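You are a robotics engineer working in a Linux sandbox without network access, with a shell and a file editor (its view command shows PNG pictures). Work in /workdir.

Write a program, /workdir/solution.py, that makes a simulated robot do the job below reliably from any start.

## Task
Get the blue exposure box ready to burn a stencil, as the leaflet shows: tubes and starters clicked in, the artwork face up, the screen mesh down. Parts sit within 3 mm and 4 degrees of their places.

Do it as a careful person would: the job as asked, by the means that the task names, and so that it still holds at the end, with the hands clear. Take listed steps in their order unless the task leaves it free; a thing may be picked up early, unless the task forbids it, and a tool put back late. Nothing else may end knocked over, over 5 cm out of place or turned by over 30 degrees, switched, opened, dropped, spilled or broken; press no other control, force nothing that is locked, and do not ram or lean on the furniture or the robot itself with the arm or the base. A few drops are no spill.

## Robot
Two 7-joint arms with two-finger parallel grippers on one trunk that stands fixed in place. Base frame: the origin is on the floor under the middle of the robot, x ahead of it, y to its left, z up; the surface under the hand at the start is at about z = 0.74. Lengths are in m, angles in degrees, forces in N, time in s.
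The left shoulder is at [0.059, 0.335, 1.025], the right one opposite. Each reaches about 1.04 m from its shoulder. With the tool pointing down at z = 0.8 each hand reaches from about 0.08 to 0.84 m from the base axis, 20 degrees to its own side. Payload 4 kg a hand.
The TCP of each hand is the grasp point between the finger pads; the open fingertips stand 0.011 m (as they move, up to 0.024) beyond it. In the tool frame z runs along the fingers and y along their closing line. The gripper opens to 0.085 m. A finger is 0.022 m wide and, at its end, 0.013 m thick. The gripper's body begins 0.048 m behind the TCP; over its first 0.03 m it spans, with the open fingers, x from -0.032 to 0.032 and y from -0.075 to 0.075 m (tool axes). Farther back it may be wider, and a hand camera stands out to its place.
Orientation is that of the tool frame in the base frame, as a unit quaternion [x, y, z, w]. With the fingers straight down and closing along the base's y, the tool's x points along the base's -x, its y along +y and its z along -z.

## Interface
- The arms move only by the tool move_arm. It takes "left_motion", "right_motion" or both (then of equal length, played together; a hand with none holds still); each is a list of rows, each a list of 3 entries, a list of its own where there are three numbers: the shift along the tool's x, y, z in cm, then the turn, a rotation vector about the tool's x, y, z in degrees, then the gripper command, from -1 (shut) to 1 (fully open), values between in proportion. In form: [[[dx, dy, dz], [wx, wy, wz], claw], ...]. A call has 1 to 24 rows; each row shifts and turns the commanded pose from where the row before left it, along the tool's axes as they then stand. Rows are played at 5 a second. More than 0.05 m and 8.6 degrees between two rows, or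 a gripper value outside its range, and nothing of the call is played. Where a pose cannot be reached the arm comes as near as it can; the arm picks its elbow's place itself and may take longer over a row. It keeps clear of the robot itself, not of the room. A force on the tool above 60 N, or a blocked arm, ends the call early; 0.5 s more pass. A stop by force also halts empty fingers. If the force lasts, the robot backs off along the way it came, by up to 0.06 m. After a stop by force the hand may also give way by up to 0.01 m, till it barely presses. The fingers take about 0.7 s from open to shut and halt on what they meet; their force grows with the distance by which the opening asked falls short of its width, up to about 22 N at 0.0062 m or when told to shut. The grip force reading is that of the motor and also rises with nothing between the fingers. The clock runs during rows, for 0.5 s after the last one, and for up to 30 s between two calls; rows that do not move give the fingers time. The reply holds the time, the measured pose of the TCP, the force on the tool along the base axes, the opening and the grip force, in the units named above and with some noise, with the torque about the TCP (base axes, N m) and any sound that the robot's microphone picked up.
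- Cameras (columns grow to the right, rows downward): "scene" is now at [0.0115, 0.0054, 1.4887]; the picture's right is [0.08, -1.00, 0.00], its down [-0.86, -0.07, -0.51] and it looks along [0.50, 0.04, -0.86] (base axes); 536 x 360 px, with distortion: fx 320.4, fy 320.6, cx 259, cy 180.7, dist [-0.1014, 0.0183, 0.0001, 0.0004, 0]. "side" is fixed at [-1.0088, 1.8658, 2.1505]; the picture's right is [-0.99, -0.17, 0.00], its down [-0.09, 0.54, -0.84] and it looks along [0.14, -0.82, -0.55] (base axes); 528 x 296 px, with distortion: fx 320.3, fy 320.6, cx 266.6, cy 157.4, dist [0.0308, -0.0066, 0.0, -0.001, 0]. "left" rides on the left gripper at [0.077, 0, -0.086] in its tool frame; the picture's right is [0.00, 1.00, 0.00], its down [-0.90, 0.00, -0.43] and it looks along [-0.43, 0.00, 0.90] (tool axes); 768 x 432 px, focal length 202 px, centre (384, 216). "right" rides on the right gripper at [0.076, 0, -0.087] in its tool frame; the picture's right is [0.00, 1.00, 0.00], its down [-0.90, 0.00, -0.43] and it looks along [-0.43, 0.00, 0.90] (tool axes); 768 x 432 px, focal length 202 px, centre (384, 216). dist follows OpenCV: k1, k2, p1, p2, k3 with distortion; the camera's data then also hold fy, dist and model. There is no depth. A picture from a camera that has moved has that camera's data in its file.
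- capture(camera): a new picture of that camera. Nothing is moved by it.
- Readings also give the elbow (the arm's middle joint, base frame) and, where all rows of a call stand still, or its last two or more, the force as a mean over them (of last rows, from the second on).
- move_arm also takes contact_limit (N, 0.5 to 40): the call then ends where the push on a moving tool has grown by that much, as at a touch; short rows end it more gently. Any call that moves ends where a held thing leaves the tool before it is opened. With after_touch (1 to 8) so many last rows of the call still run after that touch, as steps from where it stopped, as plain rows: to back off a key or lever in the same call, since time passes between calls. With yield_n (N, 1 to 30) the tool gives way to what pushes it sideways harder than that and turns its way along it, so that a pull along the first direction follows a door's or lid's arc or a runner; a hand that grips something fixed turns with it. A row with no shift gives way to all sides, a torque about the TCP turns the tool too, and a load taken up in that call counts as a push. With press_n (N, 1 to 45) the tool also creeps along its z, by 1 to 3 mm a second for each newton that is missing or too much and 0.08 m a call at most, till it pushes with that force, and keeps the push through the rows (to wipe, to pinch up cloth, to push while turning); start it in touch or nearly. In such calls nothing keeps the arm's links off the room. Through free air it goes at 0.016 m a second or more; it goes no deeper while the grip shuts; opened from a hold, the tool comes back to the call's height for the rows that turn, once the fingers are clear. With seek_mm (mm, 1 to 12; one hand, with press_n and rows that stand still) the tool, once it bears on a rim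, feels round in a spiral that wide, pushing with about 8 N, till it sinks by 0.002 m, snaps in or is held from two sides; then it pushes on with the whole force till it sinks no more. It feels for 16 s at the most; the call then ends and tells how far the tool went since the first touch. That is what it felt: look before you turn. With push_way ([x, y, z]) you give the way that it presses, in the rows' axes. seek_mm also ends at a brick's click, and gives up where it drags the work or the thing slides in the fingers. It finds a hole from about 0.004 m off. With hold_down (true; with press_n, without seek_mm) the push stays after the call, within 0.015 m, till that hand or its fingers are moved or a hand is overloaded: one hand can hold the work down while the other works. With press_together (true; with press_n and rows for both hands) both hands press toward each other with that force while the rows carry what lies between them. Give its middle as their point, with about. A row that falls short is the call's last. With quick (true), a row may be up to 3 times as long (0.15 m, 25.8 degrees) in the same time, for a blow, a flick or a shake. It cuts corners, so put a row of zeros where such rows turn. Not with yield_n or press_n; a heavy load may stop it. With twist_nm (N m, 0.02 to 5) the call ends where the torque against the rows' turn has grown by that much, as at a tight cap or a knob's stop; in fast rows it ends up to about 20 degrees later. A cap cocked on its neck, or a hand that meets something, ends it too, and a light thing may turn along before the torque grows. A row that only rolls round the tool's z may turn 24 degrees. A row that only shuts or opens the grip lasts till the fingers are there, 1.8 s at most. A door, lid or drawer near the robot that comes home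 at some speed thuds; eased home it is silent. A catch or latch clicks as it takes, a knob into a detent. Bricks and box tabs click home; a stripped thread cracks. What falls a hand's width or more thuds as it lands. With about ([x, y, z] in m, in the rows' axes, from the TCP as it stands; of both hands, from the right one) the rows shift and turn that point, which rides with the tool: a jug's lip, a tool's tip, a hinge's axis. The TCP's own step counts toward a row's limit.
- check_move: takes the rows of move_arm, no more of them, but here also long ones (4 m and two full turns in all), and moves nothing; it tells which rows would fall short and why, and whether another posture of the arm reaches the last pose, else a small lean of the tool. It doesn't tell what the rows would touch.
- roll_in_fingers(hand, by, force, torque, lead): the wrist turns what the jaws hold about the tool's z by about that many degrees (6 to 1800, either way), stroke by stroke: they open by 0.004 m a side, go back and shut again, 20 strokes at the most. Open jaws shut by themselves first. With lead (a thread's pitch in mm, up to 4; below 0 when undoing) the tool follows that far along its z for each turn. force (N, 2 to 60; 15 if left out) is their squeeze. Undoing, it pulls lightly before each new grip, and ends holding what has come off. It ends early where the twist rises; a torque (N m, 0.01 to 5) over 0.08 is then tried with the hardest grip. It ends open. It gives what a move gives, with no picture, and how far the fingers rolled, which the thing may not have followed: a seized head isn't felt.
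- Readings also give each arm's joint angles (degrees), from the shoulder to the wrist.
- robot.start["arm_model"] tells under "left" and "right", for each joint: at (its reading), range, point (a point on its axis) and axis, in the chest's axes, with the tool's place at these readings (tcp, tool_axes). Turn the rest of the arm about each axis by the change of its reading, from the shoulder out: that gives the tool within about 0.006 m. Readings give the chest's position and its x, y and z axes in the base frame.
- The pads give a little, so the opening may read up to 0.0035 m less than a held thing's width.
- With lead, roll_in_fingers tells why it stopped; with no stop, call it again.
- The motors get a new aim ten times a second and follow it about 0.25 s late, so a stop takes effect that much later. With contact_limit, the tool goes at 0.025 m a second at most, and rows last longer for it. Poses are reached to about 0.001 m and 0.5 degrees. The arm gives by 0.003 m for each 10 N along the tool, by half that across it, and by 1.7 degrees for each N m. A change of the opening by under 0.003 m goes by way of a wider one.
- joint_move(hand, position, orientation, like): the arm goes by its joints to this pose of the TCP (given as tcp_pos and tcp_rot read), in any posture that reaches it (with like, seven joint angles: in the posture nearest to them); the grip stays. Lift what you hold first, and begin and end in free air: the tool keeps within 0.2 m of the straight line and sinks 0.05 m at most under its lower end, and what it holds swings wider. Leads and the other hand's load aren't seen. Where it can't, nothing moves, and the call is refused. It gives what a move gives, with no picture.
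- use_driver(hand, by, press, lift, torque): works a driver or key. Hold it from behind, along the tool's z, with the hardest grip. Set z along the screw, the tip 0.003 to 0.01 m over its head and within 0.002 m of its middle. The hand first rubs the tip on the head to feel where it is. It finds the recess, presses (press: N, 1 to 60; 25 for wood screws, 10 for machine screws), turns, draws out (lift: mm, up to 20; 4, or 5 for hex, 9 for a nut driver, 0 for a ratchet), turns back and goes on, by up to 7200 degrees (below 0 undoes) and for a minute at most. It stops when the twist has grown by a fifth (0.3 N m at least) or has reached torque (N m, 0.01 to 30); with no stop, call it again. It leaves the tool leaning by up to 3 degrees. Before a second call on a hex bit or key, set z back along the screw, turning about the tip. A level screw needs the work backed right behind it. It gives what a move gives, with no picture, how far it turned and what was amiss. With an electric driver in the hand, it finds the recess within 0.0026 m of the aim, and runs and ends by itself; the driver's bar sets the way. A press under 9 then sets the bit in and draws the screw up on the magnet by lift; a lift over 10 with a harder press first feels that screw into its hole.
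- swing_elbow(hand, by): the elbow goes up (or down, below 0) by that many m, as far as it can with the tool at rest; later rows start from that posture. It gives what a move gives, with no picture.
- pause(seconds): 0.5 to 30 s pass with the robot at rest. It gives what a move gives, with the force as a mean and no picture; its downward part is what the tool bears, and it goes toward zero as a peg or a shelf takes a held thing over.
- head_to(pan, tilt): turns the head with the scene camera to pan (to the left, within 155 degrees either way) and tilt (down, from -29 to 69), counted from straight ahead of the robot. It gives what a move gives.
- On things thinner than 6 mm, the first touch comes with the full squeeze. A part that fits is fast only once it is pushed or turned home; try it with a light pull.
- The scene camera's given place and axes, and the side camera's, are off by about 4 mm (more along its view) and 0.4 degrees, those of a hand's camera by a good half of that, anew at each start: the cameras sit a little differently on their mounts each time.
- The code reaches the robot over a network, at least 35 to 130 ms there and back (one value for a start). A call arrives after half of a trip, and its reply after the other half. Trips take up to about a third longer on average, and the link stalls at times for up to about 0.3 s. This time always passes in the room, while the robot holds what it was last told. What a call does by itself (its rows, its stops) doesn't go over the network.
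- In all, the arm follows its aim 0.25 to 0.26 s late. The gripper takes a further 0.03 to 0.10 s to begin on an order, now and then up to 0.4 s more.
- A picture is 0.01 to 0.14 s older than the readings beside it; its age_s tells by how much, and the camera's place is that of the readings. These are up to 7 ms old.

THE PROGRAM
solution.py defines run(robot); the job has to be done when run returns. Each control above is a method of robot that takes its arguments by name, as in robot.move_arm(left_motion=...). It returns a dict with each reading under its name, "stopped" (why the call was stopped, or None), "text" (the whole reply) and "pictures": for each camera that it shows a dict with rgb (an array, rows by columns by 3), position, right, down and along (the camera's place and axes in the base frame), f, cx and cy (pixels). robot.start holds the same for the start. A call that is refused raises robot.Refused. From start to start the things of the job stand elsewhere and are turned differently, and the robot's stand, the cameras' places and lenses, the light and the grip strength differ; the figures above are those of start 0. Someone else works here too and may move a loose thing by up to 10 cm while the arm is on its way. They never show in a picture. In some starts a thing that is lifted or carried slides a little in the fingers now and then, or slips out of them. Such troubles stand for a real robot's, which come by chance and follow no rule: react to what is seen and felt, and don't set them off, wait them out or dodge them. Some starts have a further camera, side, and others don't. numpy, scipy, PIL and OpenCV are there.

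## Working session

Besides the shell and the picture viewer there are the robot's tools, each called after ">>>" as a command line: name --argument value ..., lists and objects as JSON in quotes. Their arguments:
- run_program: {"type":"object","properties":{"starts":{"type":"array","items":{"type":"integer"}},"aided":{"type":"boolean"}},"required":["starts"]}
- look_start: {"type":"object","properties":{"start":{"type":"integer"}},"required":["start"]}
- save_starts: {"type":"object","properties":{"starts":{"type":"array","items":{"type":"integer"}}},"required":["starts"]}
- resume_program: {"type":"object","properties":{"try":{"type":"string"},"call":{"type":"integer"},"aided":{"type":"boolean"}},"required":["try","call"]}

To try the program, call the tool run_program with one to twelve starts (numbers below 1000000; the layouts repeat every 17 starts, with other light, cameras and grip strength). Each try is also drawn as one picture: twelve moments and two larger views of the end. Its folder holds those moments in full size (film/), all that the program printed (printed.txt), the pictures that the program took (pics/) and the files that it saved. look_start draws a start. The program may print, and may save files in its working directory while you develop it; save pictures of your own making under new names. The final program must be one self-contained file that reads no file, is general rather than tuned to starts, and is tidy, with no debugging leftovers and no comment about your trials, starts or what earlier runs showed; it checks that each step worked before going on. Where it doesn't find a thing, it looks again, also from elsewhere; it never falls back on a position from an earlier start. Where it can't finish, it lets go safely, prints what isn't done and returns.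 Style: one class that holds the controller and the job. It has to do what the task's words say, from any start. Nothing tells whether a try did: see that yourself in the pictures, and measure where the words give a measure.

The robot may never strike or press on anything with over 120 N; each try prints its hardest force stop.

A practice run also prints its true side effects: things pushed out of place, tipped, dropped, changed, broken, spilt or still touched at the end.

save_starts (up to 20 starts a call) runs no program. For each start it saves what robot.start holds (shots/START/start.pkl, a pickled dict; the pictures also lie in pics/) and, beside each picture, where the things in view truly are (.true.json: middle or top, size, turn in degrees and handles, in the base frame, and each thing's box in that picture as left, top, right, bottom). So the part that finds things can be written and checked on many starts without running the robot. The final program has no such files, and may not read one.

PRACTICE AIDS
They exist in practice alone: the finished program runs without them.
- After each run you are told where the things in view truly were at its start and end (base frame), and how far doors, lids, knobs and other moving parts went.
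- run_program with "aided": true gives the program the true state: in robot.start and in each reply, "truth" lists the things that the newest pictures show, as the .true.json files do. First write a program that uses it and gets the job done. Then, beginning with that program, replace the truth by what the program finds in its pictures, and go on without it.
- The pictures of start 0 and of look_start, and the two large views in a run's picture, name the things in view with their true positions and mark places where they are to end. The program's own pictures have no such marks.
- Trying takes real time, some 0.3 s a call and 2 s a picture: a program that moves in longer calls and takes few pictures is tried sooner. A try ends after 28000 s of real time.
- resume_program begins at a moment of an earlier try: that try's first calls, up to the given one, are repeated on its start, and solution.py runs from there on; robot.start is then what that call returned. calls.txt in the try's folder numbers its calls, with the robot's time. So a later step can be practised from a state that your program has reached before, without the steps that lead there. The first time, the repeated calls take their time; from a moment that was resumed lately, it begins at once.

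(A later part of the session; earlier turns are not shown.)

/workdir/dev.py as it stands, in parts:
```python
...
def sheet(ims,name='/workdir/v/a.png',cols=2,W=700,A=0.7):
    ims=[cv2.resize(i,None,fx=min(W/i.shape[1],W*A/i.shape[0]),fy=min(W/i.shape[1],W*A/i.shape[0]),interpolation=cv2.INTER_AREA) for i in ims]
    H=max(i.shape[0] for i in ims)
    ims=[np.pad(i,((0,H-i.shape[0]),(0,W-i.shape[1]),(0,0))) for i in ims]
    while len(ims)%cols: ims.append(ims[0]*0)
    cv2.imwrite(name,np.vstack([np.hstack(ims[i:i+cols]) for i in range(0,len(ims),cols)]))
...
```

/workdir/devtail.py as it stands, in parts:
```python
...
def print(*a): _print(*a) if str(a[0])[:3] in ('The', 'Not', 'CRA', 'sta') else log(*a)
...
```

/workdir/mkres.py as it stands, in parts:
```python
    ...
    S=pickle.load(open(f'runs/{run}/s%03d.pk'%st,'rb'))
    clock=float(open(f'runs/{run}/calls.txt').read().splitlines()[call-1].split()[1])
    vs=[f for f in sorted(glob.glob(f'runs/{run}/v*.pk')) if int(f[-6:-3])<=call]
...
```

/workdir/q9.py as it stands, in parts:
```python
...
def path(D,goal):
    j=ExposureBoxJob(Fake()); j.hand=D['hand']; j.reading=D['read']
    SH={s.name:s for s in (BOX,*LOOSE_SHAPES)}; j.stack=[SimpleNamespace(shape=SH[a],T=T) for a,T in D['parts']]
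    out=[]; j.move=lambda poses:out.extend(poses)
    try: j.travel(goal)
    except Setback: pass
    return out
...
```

View /workdir/v/a.png

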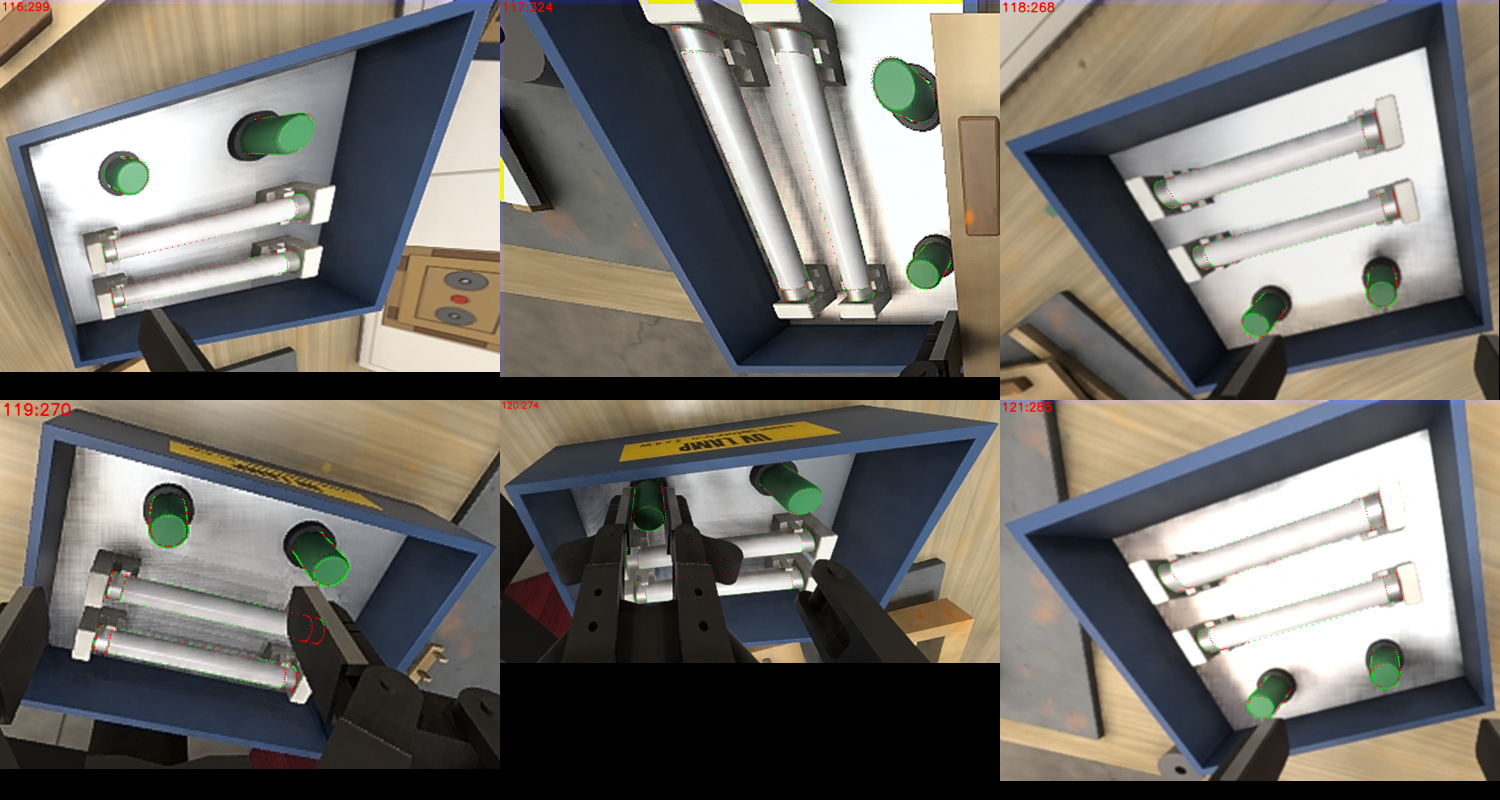

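>>> run_program --starts '[105,106,107,108,109,110]' --aided false

```text
start 105: the program ran to its end; ended at 814 s after 501 calls; force stops 0; side effects: none; picture: runs/035_start105/film.png
truly, at the start (base frame, m): exposure box middle [0.391, 0.131, 0.771], turned 105.0 degrees; window deck middle [0.571, 0.471, 0.773], turned 126.0 degrees; artwork plate middle [0.383, 0.406, 0.761], turned -89.0 degrees; coated screen middle [0.667, -0.227, 0.764], turned 179.0 degrees; pressure pad middle [0.446, -0.174, 0.775], turned -91.0 degrees; ring weight middle [0.376, 0.53, 0.758], turned -53.0 degrees; ring weight middle [0.621, 0.283, 0.758], turned -124.0 degrees; lamp tube middle [0.327, -0.171, 0.76], turned -91.0 degrees; lamp tube middle [0.413, -0.382, 0.748], turned -9.0 degrees; lamp starter middle [0.377, -0.056, 0.758], turned -139.0 degrees; lamp starter middle [0.532, 0.065, 0.758], turned 142.0 degrees; lamp board middle [0.48, -0.214, 0.75], turned -91.0 degrees; deck board middle [0.483, 0.407, 0.749], turned -89.0 degrees
truly, at the end (base frame, m): exposure box middle [0.391, 0.131, 0.771], turned 105.0 degrees; window deck middle [0.391, 0.132, 0.81], turned 105.0 degrees; artwork plate middle [0.391, 0.131, 0.805], turned 106.0 degrees; coated screen middle [0.391, 0.132, 0.818], turned -75.0 degrees; pressure pad middle [0.391, 0.132, 0.837], turned -75.0 degrees; ring weight middle [0.402, 0.09, 0.843], turned -105.0 degrees; ring weight middle [0.38, 0.173, 0.843], turned -150.0 degrees; lamp tube middle [0.387, 0.13, 0.774], turned -75.0 degrees; lamp tube middle [0.346, 0.119, 0.774], turned 105.0 degrees; deck board middle [0.483, 0.407, 0.749], turned -89.0 degrees; lamp board middle [0.48, -0.214, 0.75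], turned -91.0 degrees; green t-shirt middle [0.498, 0.738, 0.766]
Tube clicked in: 2.0 mm, 0.3 degrees off.
Tube clicked in: 2.0 mm, 1.5 degrees off.
Starter clicked in: 1.1 mm, 0.0 degrees off.
Setback: the starter isn't where it was.
Starter clicked in: 1.5 mm, 0.0 degrees off.
Deck in place: 0.7 mm, 0.2 degrees off.
Artwork in place: 0.6 mm, 0.4 degrees off.
Screen in place: 0.6 mm, 0.0 degrees off.
Pad in place: 0.5 mm, 0.1 degrees off.
Weight in place: 1.4 mm, 0.0 degrees off.
Weight in place: 1.0 mm, 0.0 degrees off.
The box is ready.

start 106: the program ran to its end; ended at 804 s after 490 calls; force stops 0; side effects: none; picture: runs/035_start106/film.png
truly, at the start (base frame, m): exposure box middle [0.591, 0.051, 0.771], turned 58.0 degrees; window deck middle [0.631, 0.376, 0.773], turned -165.0 degrees; artwork plate middle [0.463, 0.352, 0.761], turned -89.0 degrees; coated screen middle [0.663, -0.28, 0.768], turned -90.0 degrees; pressure pad middle [0.531, -0.276, 0.775], turned 92.0 degrees; ring weight middle [0.386, 0.48, 0.756], turned 114.0 degrees; ring weight middle [0.614, 0.534, 0.75], turned -18.0 degrees; lamp tube middle [0.365, -0.145, 0.748], turned -87.0 degrees; lamp tube middle [0.547, -0.102, 0.748], turned 180.0 degrees; lamp starter middle [0.616, -0.409, 0.766], turned 54.0 degrees; lamp starter middle [0.398, -0.268, 0.766], turned 161.0 degrees; lamp board middle [0.566, -0.28, 0.75], turned -90.0 degrees; deck board middle [0.563, 0.353, 0.749], turned -89.0 degrees
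truly, at the end (base frame, m): exposure box middle [0.591, 0.051, 0.771], turned 58.0 degrees; window deck middle [0.591, 0.051, 0.81], turned 59.0 degrees; artwork plate middle [0.591, 0.051, 0.805], turned 58.0 degrees; coated screen middle [0.591, 0.052, 0.818], turned -121.0 degrees; pressure pad middle [0.592, 0.052, 0.837], turned -121.0 degrees; ring weight middle [0.57, 0.015, 0.843], turned -167.0 degrees; ring weight middle [0.613, 0.089, 0.843], turned -45.0 degrees; lamp tube middle [0.552, 0.076, 0.774], turned -121.0 degrees; lamp tube middle [0.588, 0.053, 0.775], turned -122.0 degrees; lamp board middle [0.566, -0.28, 0.75], turned -90.0 degrees; deck board middle [0.563, 0.353, 0.749], turned -89.0 degrees; green t-shirt middle [0.598, 0.688, 0.766]
Tube clicked in: 0.4 mm, 1.2 degrees off.
Tube clicked in: 0.8 mm, 0.9 degrees off.
Starter clicked in: 1.1 mm, 2.4 degrees off.
Starter clicked in: 1.0 mm, 1.9 degrees off.
Deck in place: 0.6 mm, 0.0 degrees off.
Artwork in place: 0.6 mm, 0.2 degrees off.
Screen in place: 0.6 mm, 0.1 degrees off.
Pad in place: 1.2 mm, 0.2 degrees off.
Weight in place: 1.7 mm, 0.0 degrees off.
Weight in place: 1.7 mm, 0.0 degrees off.
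The box is ready.

start 107: the program ran to its end; ended at 841 s after 507 calls; force stops 0; side effects: none; picture: runs/035_start107/film.png
truly, at the start (base frame, m): exposure box middle [0.46, 0.06, 0.771], turned -101.0 degrees; window deck middle [0.46, 0.357, 0.773], turned -89.0 degrees; artwork plate middle [0.332, 0.355, 0.761], turned -90.0 degrees; coated screen middle [0.474, -0.413, 0.76], turned -132.0 degrees; pressure pad middle [0.399, -0.219, 0.775], turned -87.0 degrees; ring weight middle [0.264, 0.381, 0.758], turned -17.0 degrees; ring weight middle [0.408, 0.518, 0.75], turned 139.0 degrees; lamp tube middle [0.303, -0.159, 0.758], turned 82.0 degrees; lamp tube middle [0.517, -0.091, 0.748], turned 172.0 degrees; lamp starter middle [0.296, -0.315, 0.766], turned 2.0 degrees; lamp starter middle [0.279, -0.442, 0.758], turned 173.0 degrees; lamp board middle [0.436, -0.257, 0.75], turned -87.0 degrees; deck board middle [0.432, 0.354, 0.749], turned -90.0 degrees
truly, at the end (base frame, m): exposure box middle [0.46, 0.06, 0.771], turned -101.0 degrees; window deck middle [0.46, 0.06, 0.81], turned -101.0 degrees; artwork plate middle [0.461, 0.06, 0.805], turned -101.0 degrees; coated screen middle [0.46, 0.059, 0.818], turned -101.0 degrees; pressure pad middle [0.46, 0.059, 0.837], turned -101.0 degrees; ring weight middle [0.469, 0.101, 0.843], turned 49.0 degrees; ring weight middle [0.452, 0.017, 0.843], turned -41.0 degrees; deck board middle [0.432, 0.354, 0.749], turned -90.0 degrees; green t-shirt middle [0.448, 0.687, 0.766]; lamp board middle [0.436, -0.257, 0.75], turned -87.0 degrees; blue ink pot middle [0.772, -0.57, 0.784], turned -111.0 degrees
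Tube clicked in: 1.8 mm, 1.1 degrees off.
Tube clicked in: 0.2 mm, 0.8 degrees off.
Starter clicked in: 0.5 mm, 0.0 degrees off.
Starter clicked in: 0.4 mm, 0.0 degrees off.
Deck in place: 0.3 mm, 0.0 degrees off.
Artwork in place: 0.6 mm, 0.1 degrees off.
Screen in place: 0.9 mm, 0.3 degrees off.
Pad in place: 1.5 mm, 0.1 degrees off.
Weight in place: 0.9 mm, 0.0 degrees off.
Weight in place: 1.0 mm, 0.0 degrees off.
The box is ready.

start 108: the program ran to its end; ended at 768 s after 494 calls; force stops 0; side effects: none; picture: runs/035_start108/film.png
truly, at the start (base frame, m): exposure box middle [0.534, 0.028, 0.771], turned 121.0 degrees; window deck middle [0.543, 0.408, 0.773], turned 70.0 degrees; artwork plate middle [0.369, 0.371, 0.761], turned -91.0 degrees; coated screen middle [0.583, -0.304, 0.767], turned 80.0 degrees; pressure pad middle [0.438, -0.219, 0.775], turned -89.0 degrees; ring weight middle [0.34, 0.108, 0.75], turned -82.0 degrees; ring weight middle [0.361, 0.179, 0.75], turned 72.0 degrees; lamp tube middle [0.336, -0.378, 0.756], turned -149.0 degrees; lamp tube middle [0.437, -0.377, 0.756], turned 99.0 degrees; lamp starter middle [0.578, -0.172, 0.766], turned 5.0 degrees; lamp starter middle [0.633, -0.174, 0.766], turned -19.0 degrees; deck board middle [0.469, 0.369, 0.749], turned -91.0 degrees; lamp board middle [0.474, -0.259, 0.75], turned -89.0 degrees; leaflet middle [0.786, 0.021, 0.873], turned -91.0 degrees
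truly, at the end (base frame, m): exposure box middle [0.534, 0.028, 0.771], turned 121.0 degrees; window deck middle [0.534, 0.028, 0.81], turned -59.0 degrees; artwork plate middle [0.534, 0.028, 0.805], turned -59.0 degrees; coated screen middle [0.534, 0.028, 0.818], turned 121.0 degrees; pressure pad middle [0.534, 0.028, 0.837], turned 122.0 degrees; ring weight middle [0.512, 0.065, 0.843], turned -163.0 degrees; ring weight middle [0.556, -0.009, 0.843], turned -40.0 degrees; lamp tube middle [0.531, 0.026, 0.774], turned 121.0 degrees; deck board middle [0.469, 0.369, 0.749], turned -91.0 degrees; green t-shirt middle [0.498, 0.687, 0.766]; lamp board middle [0.474, -0.259, 0.75], turned -89.0 degrees
Tube clicked in: 0.6 mm, 0.4 degrees off.
Tube clicked in: 0.8 mm, 0.2 degrees off.
Starter clicked in: 1.6 mm, 2.4 degrees off.
Starter clicked in: 1.5 mm, 2.5 degrees off.
Deck in place: 0.8 mm, 0.0 degrees off.
Artwork in place: 0.5 mm, 0.2 degrees off.
Screen in place: 0.7 mm, 0.0 degrees off.
Pad in place: 1.3 mm, 1.5 degrees off.
Weight in place: 1.2 mm, 0.0 degrees off.
Weight in place: 1.0 mm, 0.0 degrees off.
The box is ready.

start 109: the program ran to its end; ended at 823 s after 492 calls; force stops 0; side effects: none; picture: runs/035_start109/film.png
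truly, at the start (base frame, m): exposure box middle [0.622, 0.041, 0.771], turned -173.0 degrees; window deck middle [0.669, 0.487, 0.773], turned 80.0 degrees; artwork plate middle [0.476, 0.403, 0.761], turned -88.0 degrees; coated screen middle [0.659, -0.21, 0.768], turned -90.0 degrees; pressure pad middle [0.527, -0.17, 0.775], turned -90.0 degrees; ring weight middle [0.43, 0.508, 0.758], turned 38.0 degrees; ring weight middle [0.515, 0.186, 0.75], turned 6.0 degrees; lamp tube middle [0.431, -0.024, 0.752], turned -77.0 degrees; lamp tube middle [0.536, -0.342, 0.756], turned -71.0 degrees; lamp starter middle [0.451, -0.255, 0.766], turned 51.0 degrees; lamp starter middle [0.416, -0.38, 0.758], turned 129.0 degrees; lamp board middle [0.562, -0.21, 0.75], turned -90.0 degrees; deck board middle [0.576, 0.406, 0.749], turned -88.0 degrees; leaflet middle [0.906, 0.107, 0.873], turned -95.0 degrees
truly, at the end (base frame, m): exposure box middle [0.622, 0.041, 0.771], turned -173.0 degrees; window deck middle [0.622, 0.042, 0.81], turned 7.0 degrees; artwork plate middle [0.622, 0.042, 0.805], turned 7.0 degrees; coated screen middle [0.622, 0.041, 0.818], turned -173.0 degrees; pressure pad middle [0.622, 0.041, 0.837], turned -173.0 degrees; ring weight middle [0.58, 0.036, 0.843], turned 62.0 degrees; ring weight middle [0.665, 0.047, 0.843], turned 71.0 degrees; deck board middle [0.576, 0.406, 0.749], turned -88.0 degrees; lamp board middle [0.562, -0.21, 0.75], turned -90.0 degrees; green t-shirt middle [0.598, 0.738, 0.766]
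Tube clicked in: 0.2 mm, 0.7 degrees off.
Tube clicked in: 0.6 mm, 1.2 degrees off.
Starter clicked in: 0.8 mm, 0.0 degrees off.
Starter clicked in: 1.2 mm, 0.0 degrees off.
Deck in place: 0.7 mm, 0.0 degrees off.
Artwork in place: 0.4 mm, 0.2 degrees off.
Screen in place: 0.6 mm, 0.0 degrees off.
Pad in place: 0.7 mm, 0.1 degrees off.
Weight in place: 1.5 mm, 0.0 degrees off.
Setback: the weight isn't where it was.
Weight in place: 0.9 mm, 0.0 degrees off.
The box is ready.

start 110: the program ran to its end; ended at 863 s after 505 calls; force stops 0; side effects: none; picture: runs/035_start110/film.png
truly, at the start (base frame, m): exposure box middle [0.573, 0.107, 0.771], turned -19.0 degrees; window deck middle [0.667, 0.497, 0.768], turned -20.0 degrees; artwork plate middle [0.423, 0.433, 0.761], turned -91.0 degrees; coated screen middle [0.667, -0.258, 0.768], turned 76.0 degrees; pressure pad middle [0.477, -0.17, 0.775], turned -90.0 degrees; ring weight middle [0.346, 0.343, 0.756], turned -111.0 degrees; ring weight middle [0.434, 0.612, 0.75], turned -25.0 degrees; lamp tube middle [0.373, -0.384, 0.748], turned 175.0 degrees; lamp tube middle [0.584, -0.057, 0.748], turned 179.0 degrees; lamp starter middle [0.557, -0.209, 0.766], turned -78.0 degrees; lamp starter middle [0.546, -0.337, 0.766], turned 109.0 degrees; deck board middle [0.523, 0.432, 0.749], turned -91.0 degrees; lamp board middle [0.512, -0.21, 0.75], turned -90.0 degrees; green t-shirt middle [0.548, 0.737, 0.766]
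truly, at the end (base frame, m): exposure box middle [0.573, 0.107, 0.771], turned -19.0 degrees; window deck middle [0.573, 0.107, 0.81], turned -19.0 degrees; artwork plate middle [0.573, 0.106, 0.805], turned 161.0 degrees; coated screen middle [0.573, 0.107, 0.818], turned -20.0 degrees; pressure pad middle [0.573, 0.107, 0.837], turned 160.0 degrees; ring weight middle [0.614, 0.092, 0.843], turned -72.0 degrees; ring weight middle [0.533, 0.121, 0.843], turned -102.0 degrees; deck board middle [0.523, 0.432, 0.749], turned -91.0 degrees; lamp board middle [0.512, -0.21, 0.75], turned -90.0 degrees; green t-shirt middle [0.548, 0.737, 0.766]
Tube clicked in: 0.3 mm, 0.4 degrees off.
Tube clicked in: 1.7 mm, 2.5 degrees off.
Starter clicked in: 0.7 mm, 0.0 degrees off.
Starter clicked in: 0.5 mm, 0.0 degrees off.
Deck in place: 0.5 mm, 0.4 degrees off.
Artwork in place: 0.5 mm, 0.3 degrees off.
Screen in place: 0.2 mm, 0.5 degrees off.
Pad in place: 1.1 mm, 1.5 degrees off.
Weight in place: 1.0 mm, 0.0 degrees off.
Weight in place: 1.4 mm, 0.0 degrees off.
The box is ready.
```

```bash
cd /workdir; python chk.py 035 105:0.391,0.131,105 106:0.591,0.051,58 107:0.46,0.06,-101 108:0.534,0.028,121 109:0.622,0.041,-173 110:0.573,0.107,-19
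```

```text
105 | 324 | tube 0.3mm 0.6 | tube 0.6mm 2.0 | starter 0.6mm 2.9 | starter 0.6mm 3.9
106 | 294 | tube 1.4mm 1.3 | tube 1.1mm 0.9 | starter 1.0mm 1.0 | starter 0.9mm 1.9
107 | 269 | tube 0.4mm 0.5 | tube 0.5mm 0.9 | starter 0.3mm 1.6 | starter 0.5mm 0.6
108 | 282 | tube 0.3mm 0.3 | tube 0.6mm 0.3 | starter 1.3mm 2.2 | starter 0.7mm 3.4
109 | 287 | tube 0.8mm 0.7 | tube 1.0mm 2.2 | starter 0.1mm 1.8 | starter 0.1mm 1.5
110 | 303 | tube 0.4mm 0.2 | tube 0.4mm 0.4 | starter 0.6mm 0.6 | starter 1.1mm 0.4
```

View /workdir/v/a.png

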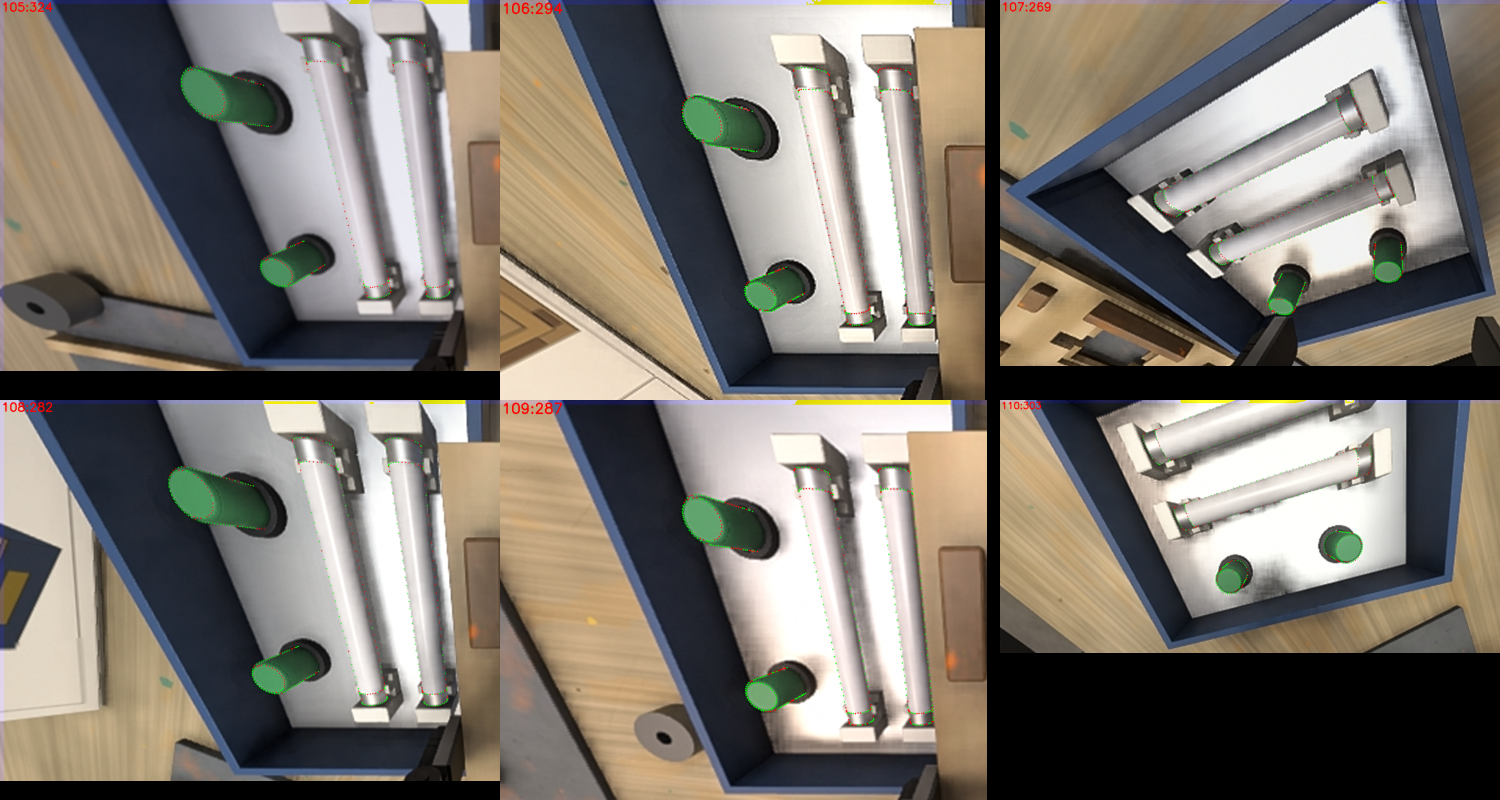

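>>> run_program --starts '[111,112,113,114,115,104]' --aided false

```text
start 111: the program ran to its end; ended at 710 s after 423 calls; force stops 0; side effects: none; picture: runs/036_start111/film.png
truly, at the start (base frame, m): exposure box middle [0.506, 0.077, 0.771], turned 82.0 degrees; window deck middle [0.68, 0.44, 0.769], turned 3.0 degrees; artwork plate middle [0.462, 0.36, 0.761], turned -90.0 degrees; coated screen middle [0.708, -0.272, 0.768], turned -152.0 degrees; pressure pad middle [0.527, -0.22, 0.775], turned -90.0 degrees; ring weight middle [0.465, 0.542, 0.75], turned 148.0 degrees; ring weight middle [0.714, 0.155, 0.75], turned -14.0 degrees; lamp tube middle [0.524, -0.093, 0.748], turned -168.0 degrees; lamp tube middle [0.521, -0.426, 0.753], turned 99.0 degrees; lamp starter middle [0.447, -0.469, 0.758], turned -43.0 degrees; lamp starter middle [0.379, -0.12, 0.758], turned -98.0 degrees; lamp board middle [0.562, -0.26, 0.75], turned -90.0 degrees; deck board middle [0.562, 0.36, 0.749], turned -90.0 degrees
truly, at the end (base frame, m): exposure box middle [0.506, 0.077, 0.771], turned 82.0 degrees; window deck middle [0.625, 0.113, 0.801], turned -96.0 degrees; artwork plate middle [0.462, 0.36, 0.761], turned -90.0 degrees; coated screen middle [0.708, -0.272, 0.768], turned -152.0 degrees; pressure pad middle [0.527, -0.22, 0.775], turned -90.0 degrees; ring weight middle [0.465, 0.542, 0.75], turned 148.0 degrees; ring weight middle [0.716, 0.155, 0.75], turned -16.0 degrees; lamp tube middle [0.502, 0.078, 0.774], turned -98.0 degrees; lamp tube middle [0.46, 0.084, 0.774], turned -98.0 degrees; lamp starter middle [0.558, 0.115, 0.773], turned 70.0 degrees; lamp starter middle [0.545, 0.026, 0.773], turned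 -95.0 degrees; deck board middle [0.562, 0.36, 0.749], turned -90.0 degrees; lamp board middle [0.562, -0.26, 0.75], turned -90.0 degrees; green t-shirt middle [0.598, 0.687, 0.766]
Tube clicked in: 2.1 mm, 2.9 degrees off.
Tube clicked in: 0.4 mm, 0.6 degrees off.
Starter clicked in: 0.5 mm, 0.0 degrees off.
Starter clicked in: 1.2 mm, 2.2 degrees off.
Setback: the deck slipped out of the fingers.
Setback: the deck couldn't be gripped.
Setback: the deck couldn't be gripped.
Setback: the deck couldn't be gripped.
Setback: the deck couldn't be gripped.
Setback: the deck couldn't be gripped.
Setback: the deck couldn't be gripped.
Setback: the deck couldn't be gripped.
Setback: the deck couldn't be gripped.
Setback: the deck couldn't be gripped.
Not done: deck, artwork, screen, pad, weight, weight (the deck couldn't be gripped).

start 112: the program ran to its end; ended at 805 s after 498 calls; force stops 0; side effects: none; picture: runs/036_start112/film.png
truly, at the start (base frame, m): exposure box middle [0.507, 0.025, 0.771], turned 146.0 degrees; window deck middle [0.57, 0.386, 0.771], turned -12.0 degrees; artwork plate middle [0.357, 0.358, 0.761], turned -92.0 degrees; coated screen middle [0.634, -0.312, 0.767], turned -151.0 degrees; pressure pad middle [0.427, -0.22, 0.775], turned -90.0 degrees; ring weight middle [0.456, 0.54, 0.75], turned 38.0 degrees; ring weight middle [0.318, 0.112, 0.75], turned -102.0 degrees; lamp tube middle [0.309, -0.22, 0.76], turned -90.0 degrees; lamp tube middle [0.599, -0.183, 0.756], turned 174.0 degrees; lamp starter middle [0.45, -0.339, 0.766], turned -66.0 degrees; lamp starter middle [0.39, -0.487, 0.758], turned 26.0 degrees; lamp board middle [0.462, -0.26, 0.75], turned -90.0 degrees; deck board middle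 [0.457, 0.354, 0.749], turned -92.0 degrees
truly, at the end (base frame, m): exposure box middle [0.507, 0.025, 0.771], turned 146.0 degrees; window deck middle [0.508, 0.026, 0.81], turned -34.0 degrees; artwork plate middle [0.508, 0.026, 0.805], turned -34.0 degrees; coated screen middle [0.507, 0.026, 0.818], turned 146.0 degrees; pressure pad middle [0.507, 0.026, 0.837], turned 146.0 degrees; ring weight middle [0.472, 0.05, 0.843], turned -95.0 degrees; ring weight middle [0.543, 0.002, 0.843], turned -156.0 degrees; lamp tube middle [0.482, -0.013, 0.774], turned 146.0 degrees; lamp tube middle [0.505, 0.022, 0.774], turned 145.0 degrees; deck board middle [0.457, 0.354, 0.749], turned -92.0 degrees; green t-shirt middle [0.498, 0.688, 0.766]; lamp board middle [0.462, -0.26, 0.75], turned -90.0 degrees
Tube clicked in: 0.4 mm, 0.5 degrees off.
Tube clicked in: 0.5 mm, 0.5 degrees off.
Starter clicked in: 0.4 mm, 0.0 degrees off.
Starter clicked in: 0.6 mm, 0.0 degrees off.
Deck in place: 1.1 mm, 0.1 degrees off.
Artwork in place: 1.1 mm, 0.0 degrees off.
Screen in place: 1.1 mm, 0.1 degrees off.
Pad in place: 1.3 mm, 0.1 degrees off.
Weight in place: 1.4 mm, 0.0 degrees off.
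Weight in place: 0.8 mm, 0.0 degrees off.
The box is ready.

start 113: the program ran to its end; ended at 775 s after 484 calls; force stops 0; side effects: none; picture: runs/036_start113/film.png
truly, at the start (base frame, m): exposure box middle [0.575, -0.072, 0.771], turned -95.0 degrees; window deck middle [0.607, 0.333, 0.773], turned -150.0 degrees; artwork plate middle [0.428, 0.28, 0.761], turned -89.0 degrees; coated screen middle [0.553, -0.504, 0.76], turned -152.0 degrees; pressure pad middle [0.48, -0.323, 0.775], turned -89.0 degrees; ring weight middle [0.401, 0.018, 0.75], turned 45.0 degrees; ring weight middle [0.366, 0.384, 0.758], turned -107.0 degrees; lamp tube middle [0.394, -0.134, 0.748], turned -108.0 degrees; lamp tube middle [0.406, -0.299, 0.76], turned -86.0 degrees; lamp starter middle [0.316, -0.485, 0.758], turned 25.0 degrees; lamp starter middle [0.363, -0.389, 0.766], turned -26.0 degrees; lamp board middle [0.516, -0.362, 0.75], turned -89.0 degrees; deck board middle [0.528, 0.282, 0.749], turned -89.0 degrees; leaflet middle [0.854, -0.058, 0.873], turned -88.0 degrees
truly, at the end (base frame, m): exposure box middle [0.575, -0.072, 0.771], turned -95.0 degrees; window deck middle [0.575, -0.071, 0.81], turned 85.0 degrees; artwork plate middle [0.576, -0.071, 0.805], turned -95.0 degrees; coated screen middle [0.575, -0.071, 0.818], turned -95.0 degrees; pressure pad middle [0.576, -0.072, 0.837], turned 84.0 degrees; ring weight middle [0.58, -0.029, 0.843], turned -3.0 degrees; ring weight middle [0.571, -0.114, 0.843], turned 127.0 degrees; lamp tube middle [0.621, -0.076, 0.774], turned -96.0 degrees; lamp tube middle [0.579, -0.072, 0.774], turned 85.0 degrees; green t-shirt middle [0.548, 0.588, 0.766]; lamp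 board middle [0.516, -0.362, 0.75], turned -89.0 degrees; deck board middle [0.528, 0.282, 0.749], turned -89.0 degrees
Tube clicked in: 1.4 mm, 1.4 degrees off.
Tube clicked in: 0.4 mm, 1.5 degrees off.
Starter clicked in: 0.6 mm, 0.0 degrees off.
Starter clicked in: 1.3 mm, 0.0 degrees off.
Deck in place: 0.1 mm, 0.2 degrees off.
Artwork in place: 0.7 mm, 0.0 degrees off.
Screen in place: 0.6 mm, 0.0 degrees off.
Pad in place: 1.0 mm, 0.3 degrees off.
Weight in place: 0.8 mm, 0.0 degrees off.
Weight in place: 0.7 mm, 0.0 degrees off.
The box is ready.

start 114: the program ran to its end; ended at 858 s after 552 calls; force stops 0; side effects: none; picture: runs/036_start114/film.png
truly, at the start (base frame, m): exposure box middle [0.404, -0.014, 0.771], turned -162.0 degrees; window deck middle [0.508, 0.332, 0.773], turned 2.0 degrees; artwork plate middle [0.292, 0.329, 0.761], turned -91.0 degrees; coated screen middle [0.557, -0.362, 0.767], turned -177.0 degrees; pressure pad middle [0.375, -0.271, 0.775], turned -90.0 degrees; ring weight middle [0.251, 0.156, 0.75], turned 20.0 degrees; ring weight middle [0.578, 0.138, 0.75], turned 84.0 degrees; lamp tube middle [0.256, -0.27, 0.76], turned -90.0 degrees; lamp tube middle [0.308, -0.493, 0.748], turned -175.0 degrees; lamp starter middle [0.412, -0.157, 0.758], turned 172.0 degrees; lamp starter middle [0.504, -0.523, 0.758], turned -51.0 degrees; lamp board middle [0.409, -0.311, 0.75], turned -90.0 degrees; leaflet middle [0.742, 0.003, 0.873], turned -98.0 degrees; deck board middle [0.392, 0.328, 0.749], turned -91.0 degrees
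truly, at the end (base frame, m): exposure box middle [0.405, -0.013, 0.771], turned -161.0 degrees; window deck middle [0.406, -0.013, 0.81], turned 19.0 degrees; artwork plate middle [0.405, -0.013, 0.805], turned 19.0 degrees; coated screen middle [0.405, -0.014, 0.818], turned -161.0 degrees; pressure pad middle [0.405, -0.013, 0.837], turned -161.0 degrees; ring weight middle [0.445, 0.0, 0.843], turned 135.0 degrees; ring weight middle [0.365, -0.028, 0.843], turned 79.0 degrees; green t-shirt middle [0.448, 0.637, 0.766]; lamp board middle [0.409, -0.311, 0.75], turned -90.0 degrees; deck board middle [0.392, 0.328, 0.749], turned -91.0 degrees
Tube clicked in: 0.5 mm, 0.5 degrees off.
Tube clicked in: 0.5 mm, 1.2 degrees off.
Starter clicked in: 0.7 mm, 2.2 degrees off.
Starter clicked in: 0.7 mm, 2.8 degrees off.
Deck in place: 0.8 mm, 0.2 degrees off.
Artwork in place: 0.7 mm, 0.0 degrees off.
Screen in place: 1.1 mm, 0.2 degrees off.
Pad in place: 0.9 mm, 0.3 degrees off.
Weight in place: 1.3 mm, 0.0 degrees off.
Weight in place: 1.5 mm, 0.0 degrees off.
The box is ready.

start 115: the program ran to its end; ended at 826 s after 501 calls; force stops 0; side effects: none; picture: runs/036_start115/film.png
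truly, at the start (base frame, m): exposure box middle [0.571, 0.153, 0.771], turned -4.0 degrees; window deck middle [0.71, 0.451, 0.769], turned 79.0 degrees; artwork plate middle [0.451, 0.405, 0.761], turned -91.0 degrees; coated screen middle [0.707, -0.232, 0.768], turned -15.0 degrees; pressure pad middle [0.544, -0.16, 0.775], turned -92.0 degrees; ring weight middle [0.451, 0.597, 0.75], turned -88.0 degrees; ring weight middle [0.546, 0.587, 0.75], turned -28.0 degrees; lamp tube middle [0.415, -0.021, 0.753], turned -89.0 degrees; lamp tube middle [0.447, -0.269, 0.756], turned 175.0 degrees; lamp starter middle [0.445, -0.378, 0.758], turned 68.0 degrees; lamp starter middle [0.369, -0.152, 0.758], turned 141.0 degrees; deck board middle [0.551, 0.403, 0.749], turned -91.0 degrees; lamp board middle [0.577, -0.201, 0.75], turned -92.0 degrees
truly, at the end (base frame, m): exposure box middle [0.571, 0.153, 0.771], turned -4.0 degrees; window deck middle [0.57, 0.153, 0.81], turned -4.0 degrees; artwork plate middle [0.571, 0.153, 0.805], turned 176.0 degrees; coated screen middle [0.571, 0.153, 0.818], turned -5.0 degrees; pressure pad middle [0.571, 0.153, 0.837], turned -5.0 degrees; ring weight middle [0.613, 0.149, 0.843], turned -179.0 degrees; ring weight middle [0.528, 0.157, 0.843], turned -88.0 degrees; lamp tube middle [0.574, 0.199, 0.774], turned -4.0 degrees; lamp tube middle [0.571, 0.157, 0.774], turned 176.0 degrees; deck board middle [0.551, 0.403, 0.749], turned -91.0 degrees; green t-shirt middle [0.598, 0.737, 0.766]; lamp board middle [0.577, -0.201, 0.75], turned -92.0 degrees
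Tube clicked in: 1.0 mm, 0.5 degrees off.
Tube clicked in: 0.1 mm, 0.9 degrees off.
Starter clicked in: 0.5 mm, 0.0 degrees off.
Starter clicked in: 0.5 mm, 0.0 degrees off.
Deck in place: 0.7 mm, 0.4 degrees off.
Artwork in place: 0.8 mm, 0.2 degrees off.
Screen in place: 0.5 mm, 0.3 degrees off.
Pad in place: 1.0 mm, 0.1 degrees off.
Weight in place: 1.1 mm, 0.0 degrees off.
Weight in place: 1.1 mm, 0.0 degrees off.
The box is ready.

start 104: the program ran to its end; ended at 772 s after 473 calls; force stops 0; side effects: none; picture: runs/036_start104/film.png
truly, at the start (base frame, m): exposure box middle [0.576, 0.113, 0.771], turned -56.0 degrees; window deck middle [0.718, 0.434, 0.77], turned -6.0 degrees; artwork plate middle [0.462, 0.41, 0.761], turned -90.0 degrees; coated screen middle [0.727, -0.28, 0.767], turned -33.0 degrees; pressure pad middle [0.524, -0.195, 0.775], turned -81.0 degrees; ring weight middle [0.443, 0.595, 0.75], turned -25.0 degrees; ring weight middle [0.393, 0.198, 0.75], turned -171.0 degrees; lamp tube middle [0.562, -0.035, 0.748], turned 10.0 degrees; lamp tube middle [0.48, -0.339, 0.756], turned -79.0 degrees; lamp starter middle [0.412, -0.23, 0.766], turned 101.0 degrees; lamp starter middle [0.412, 0.061, 0.758], turned 80.0 degrees; lamp board middle [0.565, -0.229, 0.75], turned -81.0 degrees; deck board middle [0.562, 0.41, 0.749], turned -90.0 degrees
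truly, at the end (base frame, m): exposure box middle [0.576, 0.113, 0.771], turned -56.0 degrees; window deck middle [0.576, 0.113, 0.81], turned -56.0 degrees; artwork plate middle [0.576, 0.113, 0.805], turned 124.0 degrees; coated screen middle [0.576, 0.113, 0.818], turned -56.0 degrees; pressure pad middle [0.576, 0.112, 0.837], turned 124.0 degrees; ring weight middle [0.553, 0.148, 0.843], turned -79.0 degrees; ring weight middle [0.601, 0.077, 0.843], turned -176.0 degrees; deck board middle [0.562, 0.41, 0.749], turned -90.0 degrees; lamp board middle [0.565, -0.229, 0.75], turned -81.0 degrees; green t-shirt middle [0.598, 0.738, 0.766]
Tube clicked in: 0.1 mm, 0.5 degrees off.
Tube clicked in: 0.7 mm, 0.1 degrees off.
Starter clicked in: 1.0 mm, 0.0 degrees off.
Starter clicked in: 0.9 mm, 0.0 degrees off.
Deck in place: 0.9 mm, 0.1 degrees off.
Artwork in place: 0.4 mm, 0.0 degrees off.
Screen in place: 0.8 mm, 0.0 degrees off.
Pad in place: 1.3 mm, 1.8 degrees off.
Weight in place: 1.4 mm, 0.0 degrees off.
Weight in place: 1.2 mm, 0.0 degrees off.
The box is ready.
```

```bash
cd /workdir; python - <<'E'
from dev import *
d='runs/036_start111/'
F=sorted(glob.glob(d+'pics/*.png')); print([os.path.basename(f)[:-4] for f in F[-45:]])
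print(''.join(open(d+'calls.txt').readlines()[268:300]).replace('\n',' | '))
ims=[cv2.imread(f) for f in F[-3:]]+[cv2.imread(sorted(glob.glob(d+'film/*'))[-1])]
sheet(ims,cols=2,W=700,A=0.6)
E
```

```text
['247_right', '249_right', '260_right', '262_right', '266_right', '272_right', '275_right', '277_right', '280_right', '288_right', '293_right', '295_right', '304_left', '306_left', '308_left', '318_left', '320_left', '322_left', '328_left', '332_left', '335_left', '345_left', '348_left', '351_left', '363_left', '367_left', '370_left', '379_left', '383_left', '386_left', '395_left', '399_left', '402_left', '412_left', '415_left', '419_left', '426_left', '430_left', '435_left', '442_left', '445_left', '448_left', '457_left', '461_left', '464_left']
269 435.1 s move_arm | 270 435.2 s capture | 271 437.5 s move_arm | 272 438.4 s move_arm | 273 439.4 s move_arm | 274 442.0 s move_arm | 275 443.5 s move_arm | 276 445.3 s move_arm | 277 448.0 s move_arm | 278 450.2 s move_arm | 279 450.2 s capture | 280 453.7 s move_arm | 281 453.7 s capture | 282 455.9 s move_arm | 283 456.0 s capture | 284 458.4 s move_arm | 285 460.0 s move_arm | 286 462.7 s move_arm | 287 463.9 s swing_elbow | 288 464.6 s move_arm | 289 464.7 s capture | 290 467.3 s move_arm | 291 469.5 s move_arm | 292 469.5 s capture | 293 472.3 s move_arm | 294 474.5 s move_arm | 295 474.5 s capture | 296 496.9 s move_arm | 297 498.7 s swing_elbow | 298 501.4 s move_arm | 299 504.0 s move_arm | 300 505.2 s swing_elbow | 
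```

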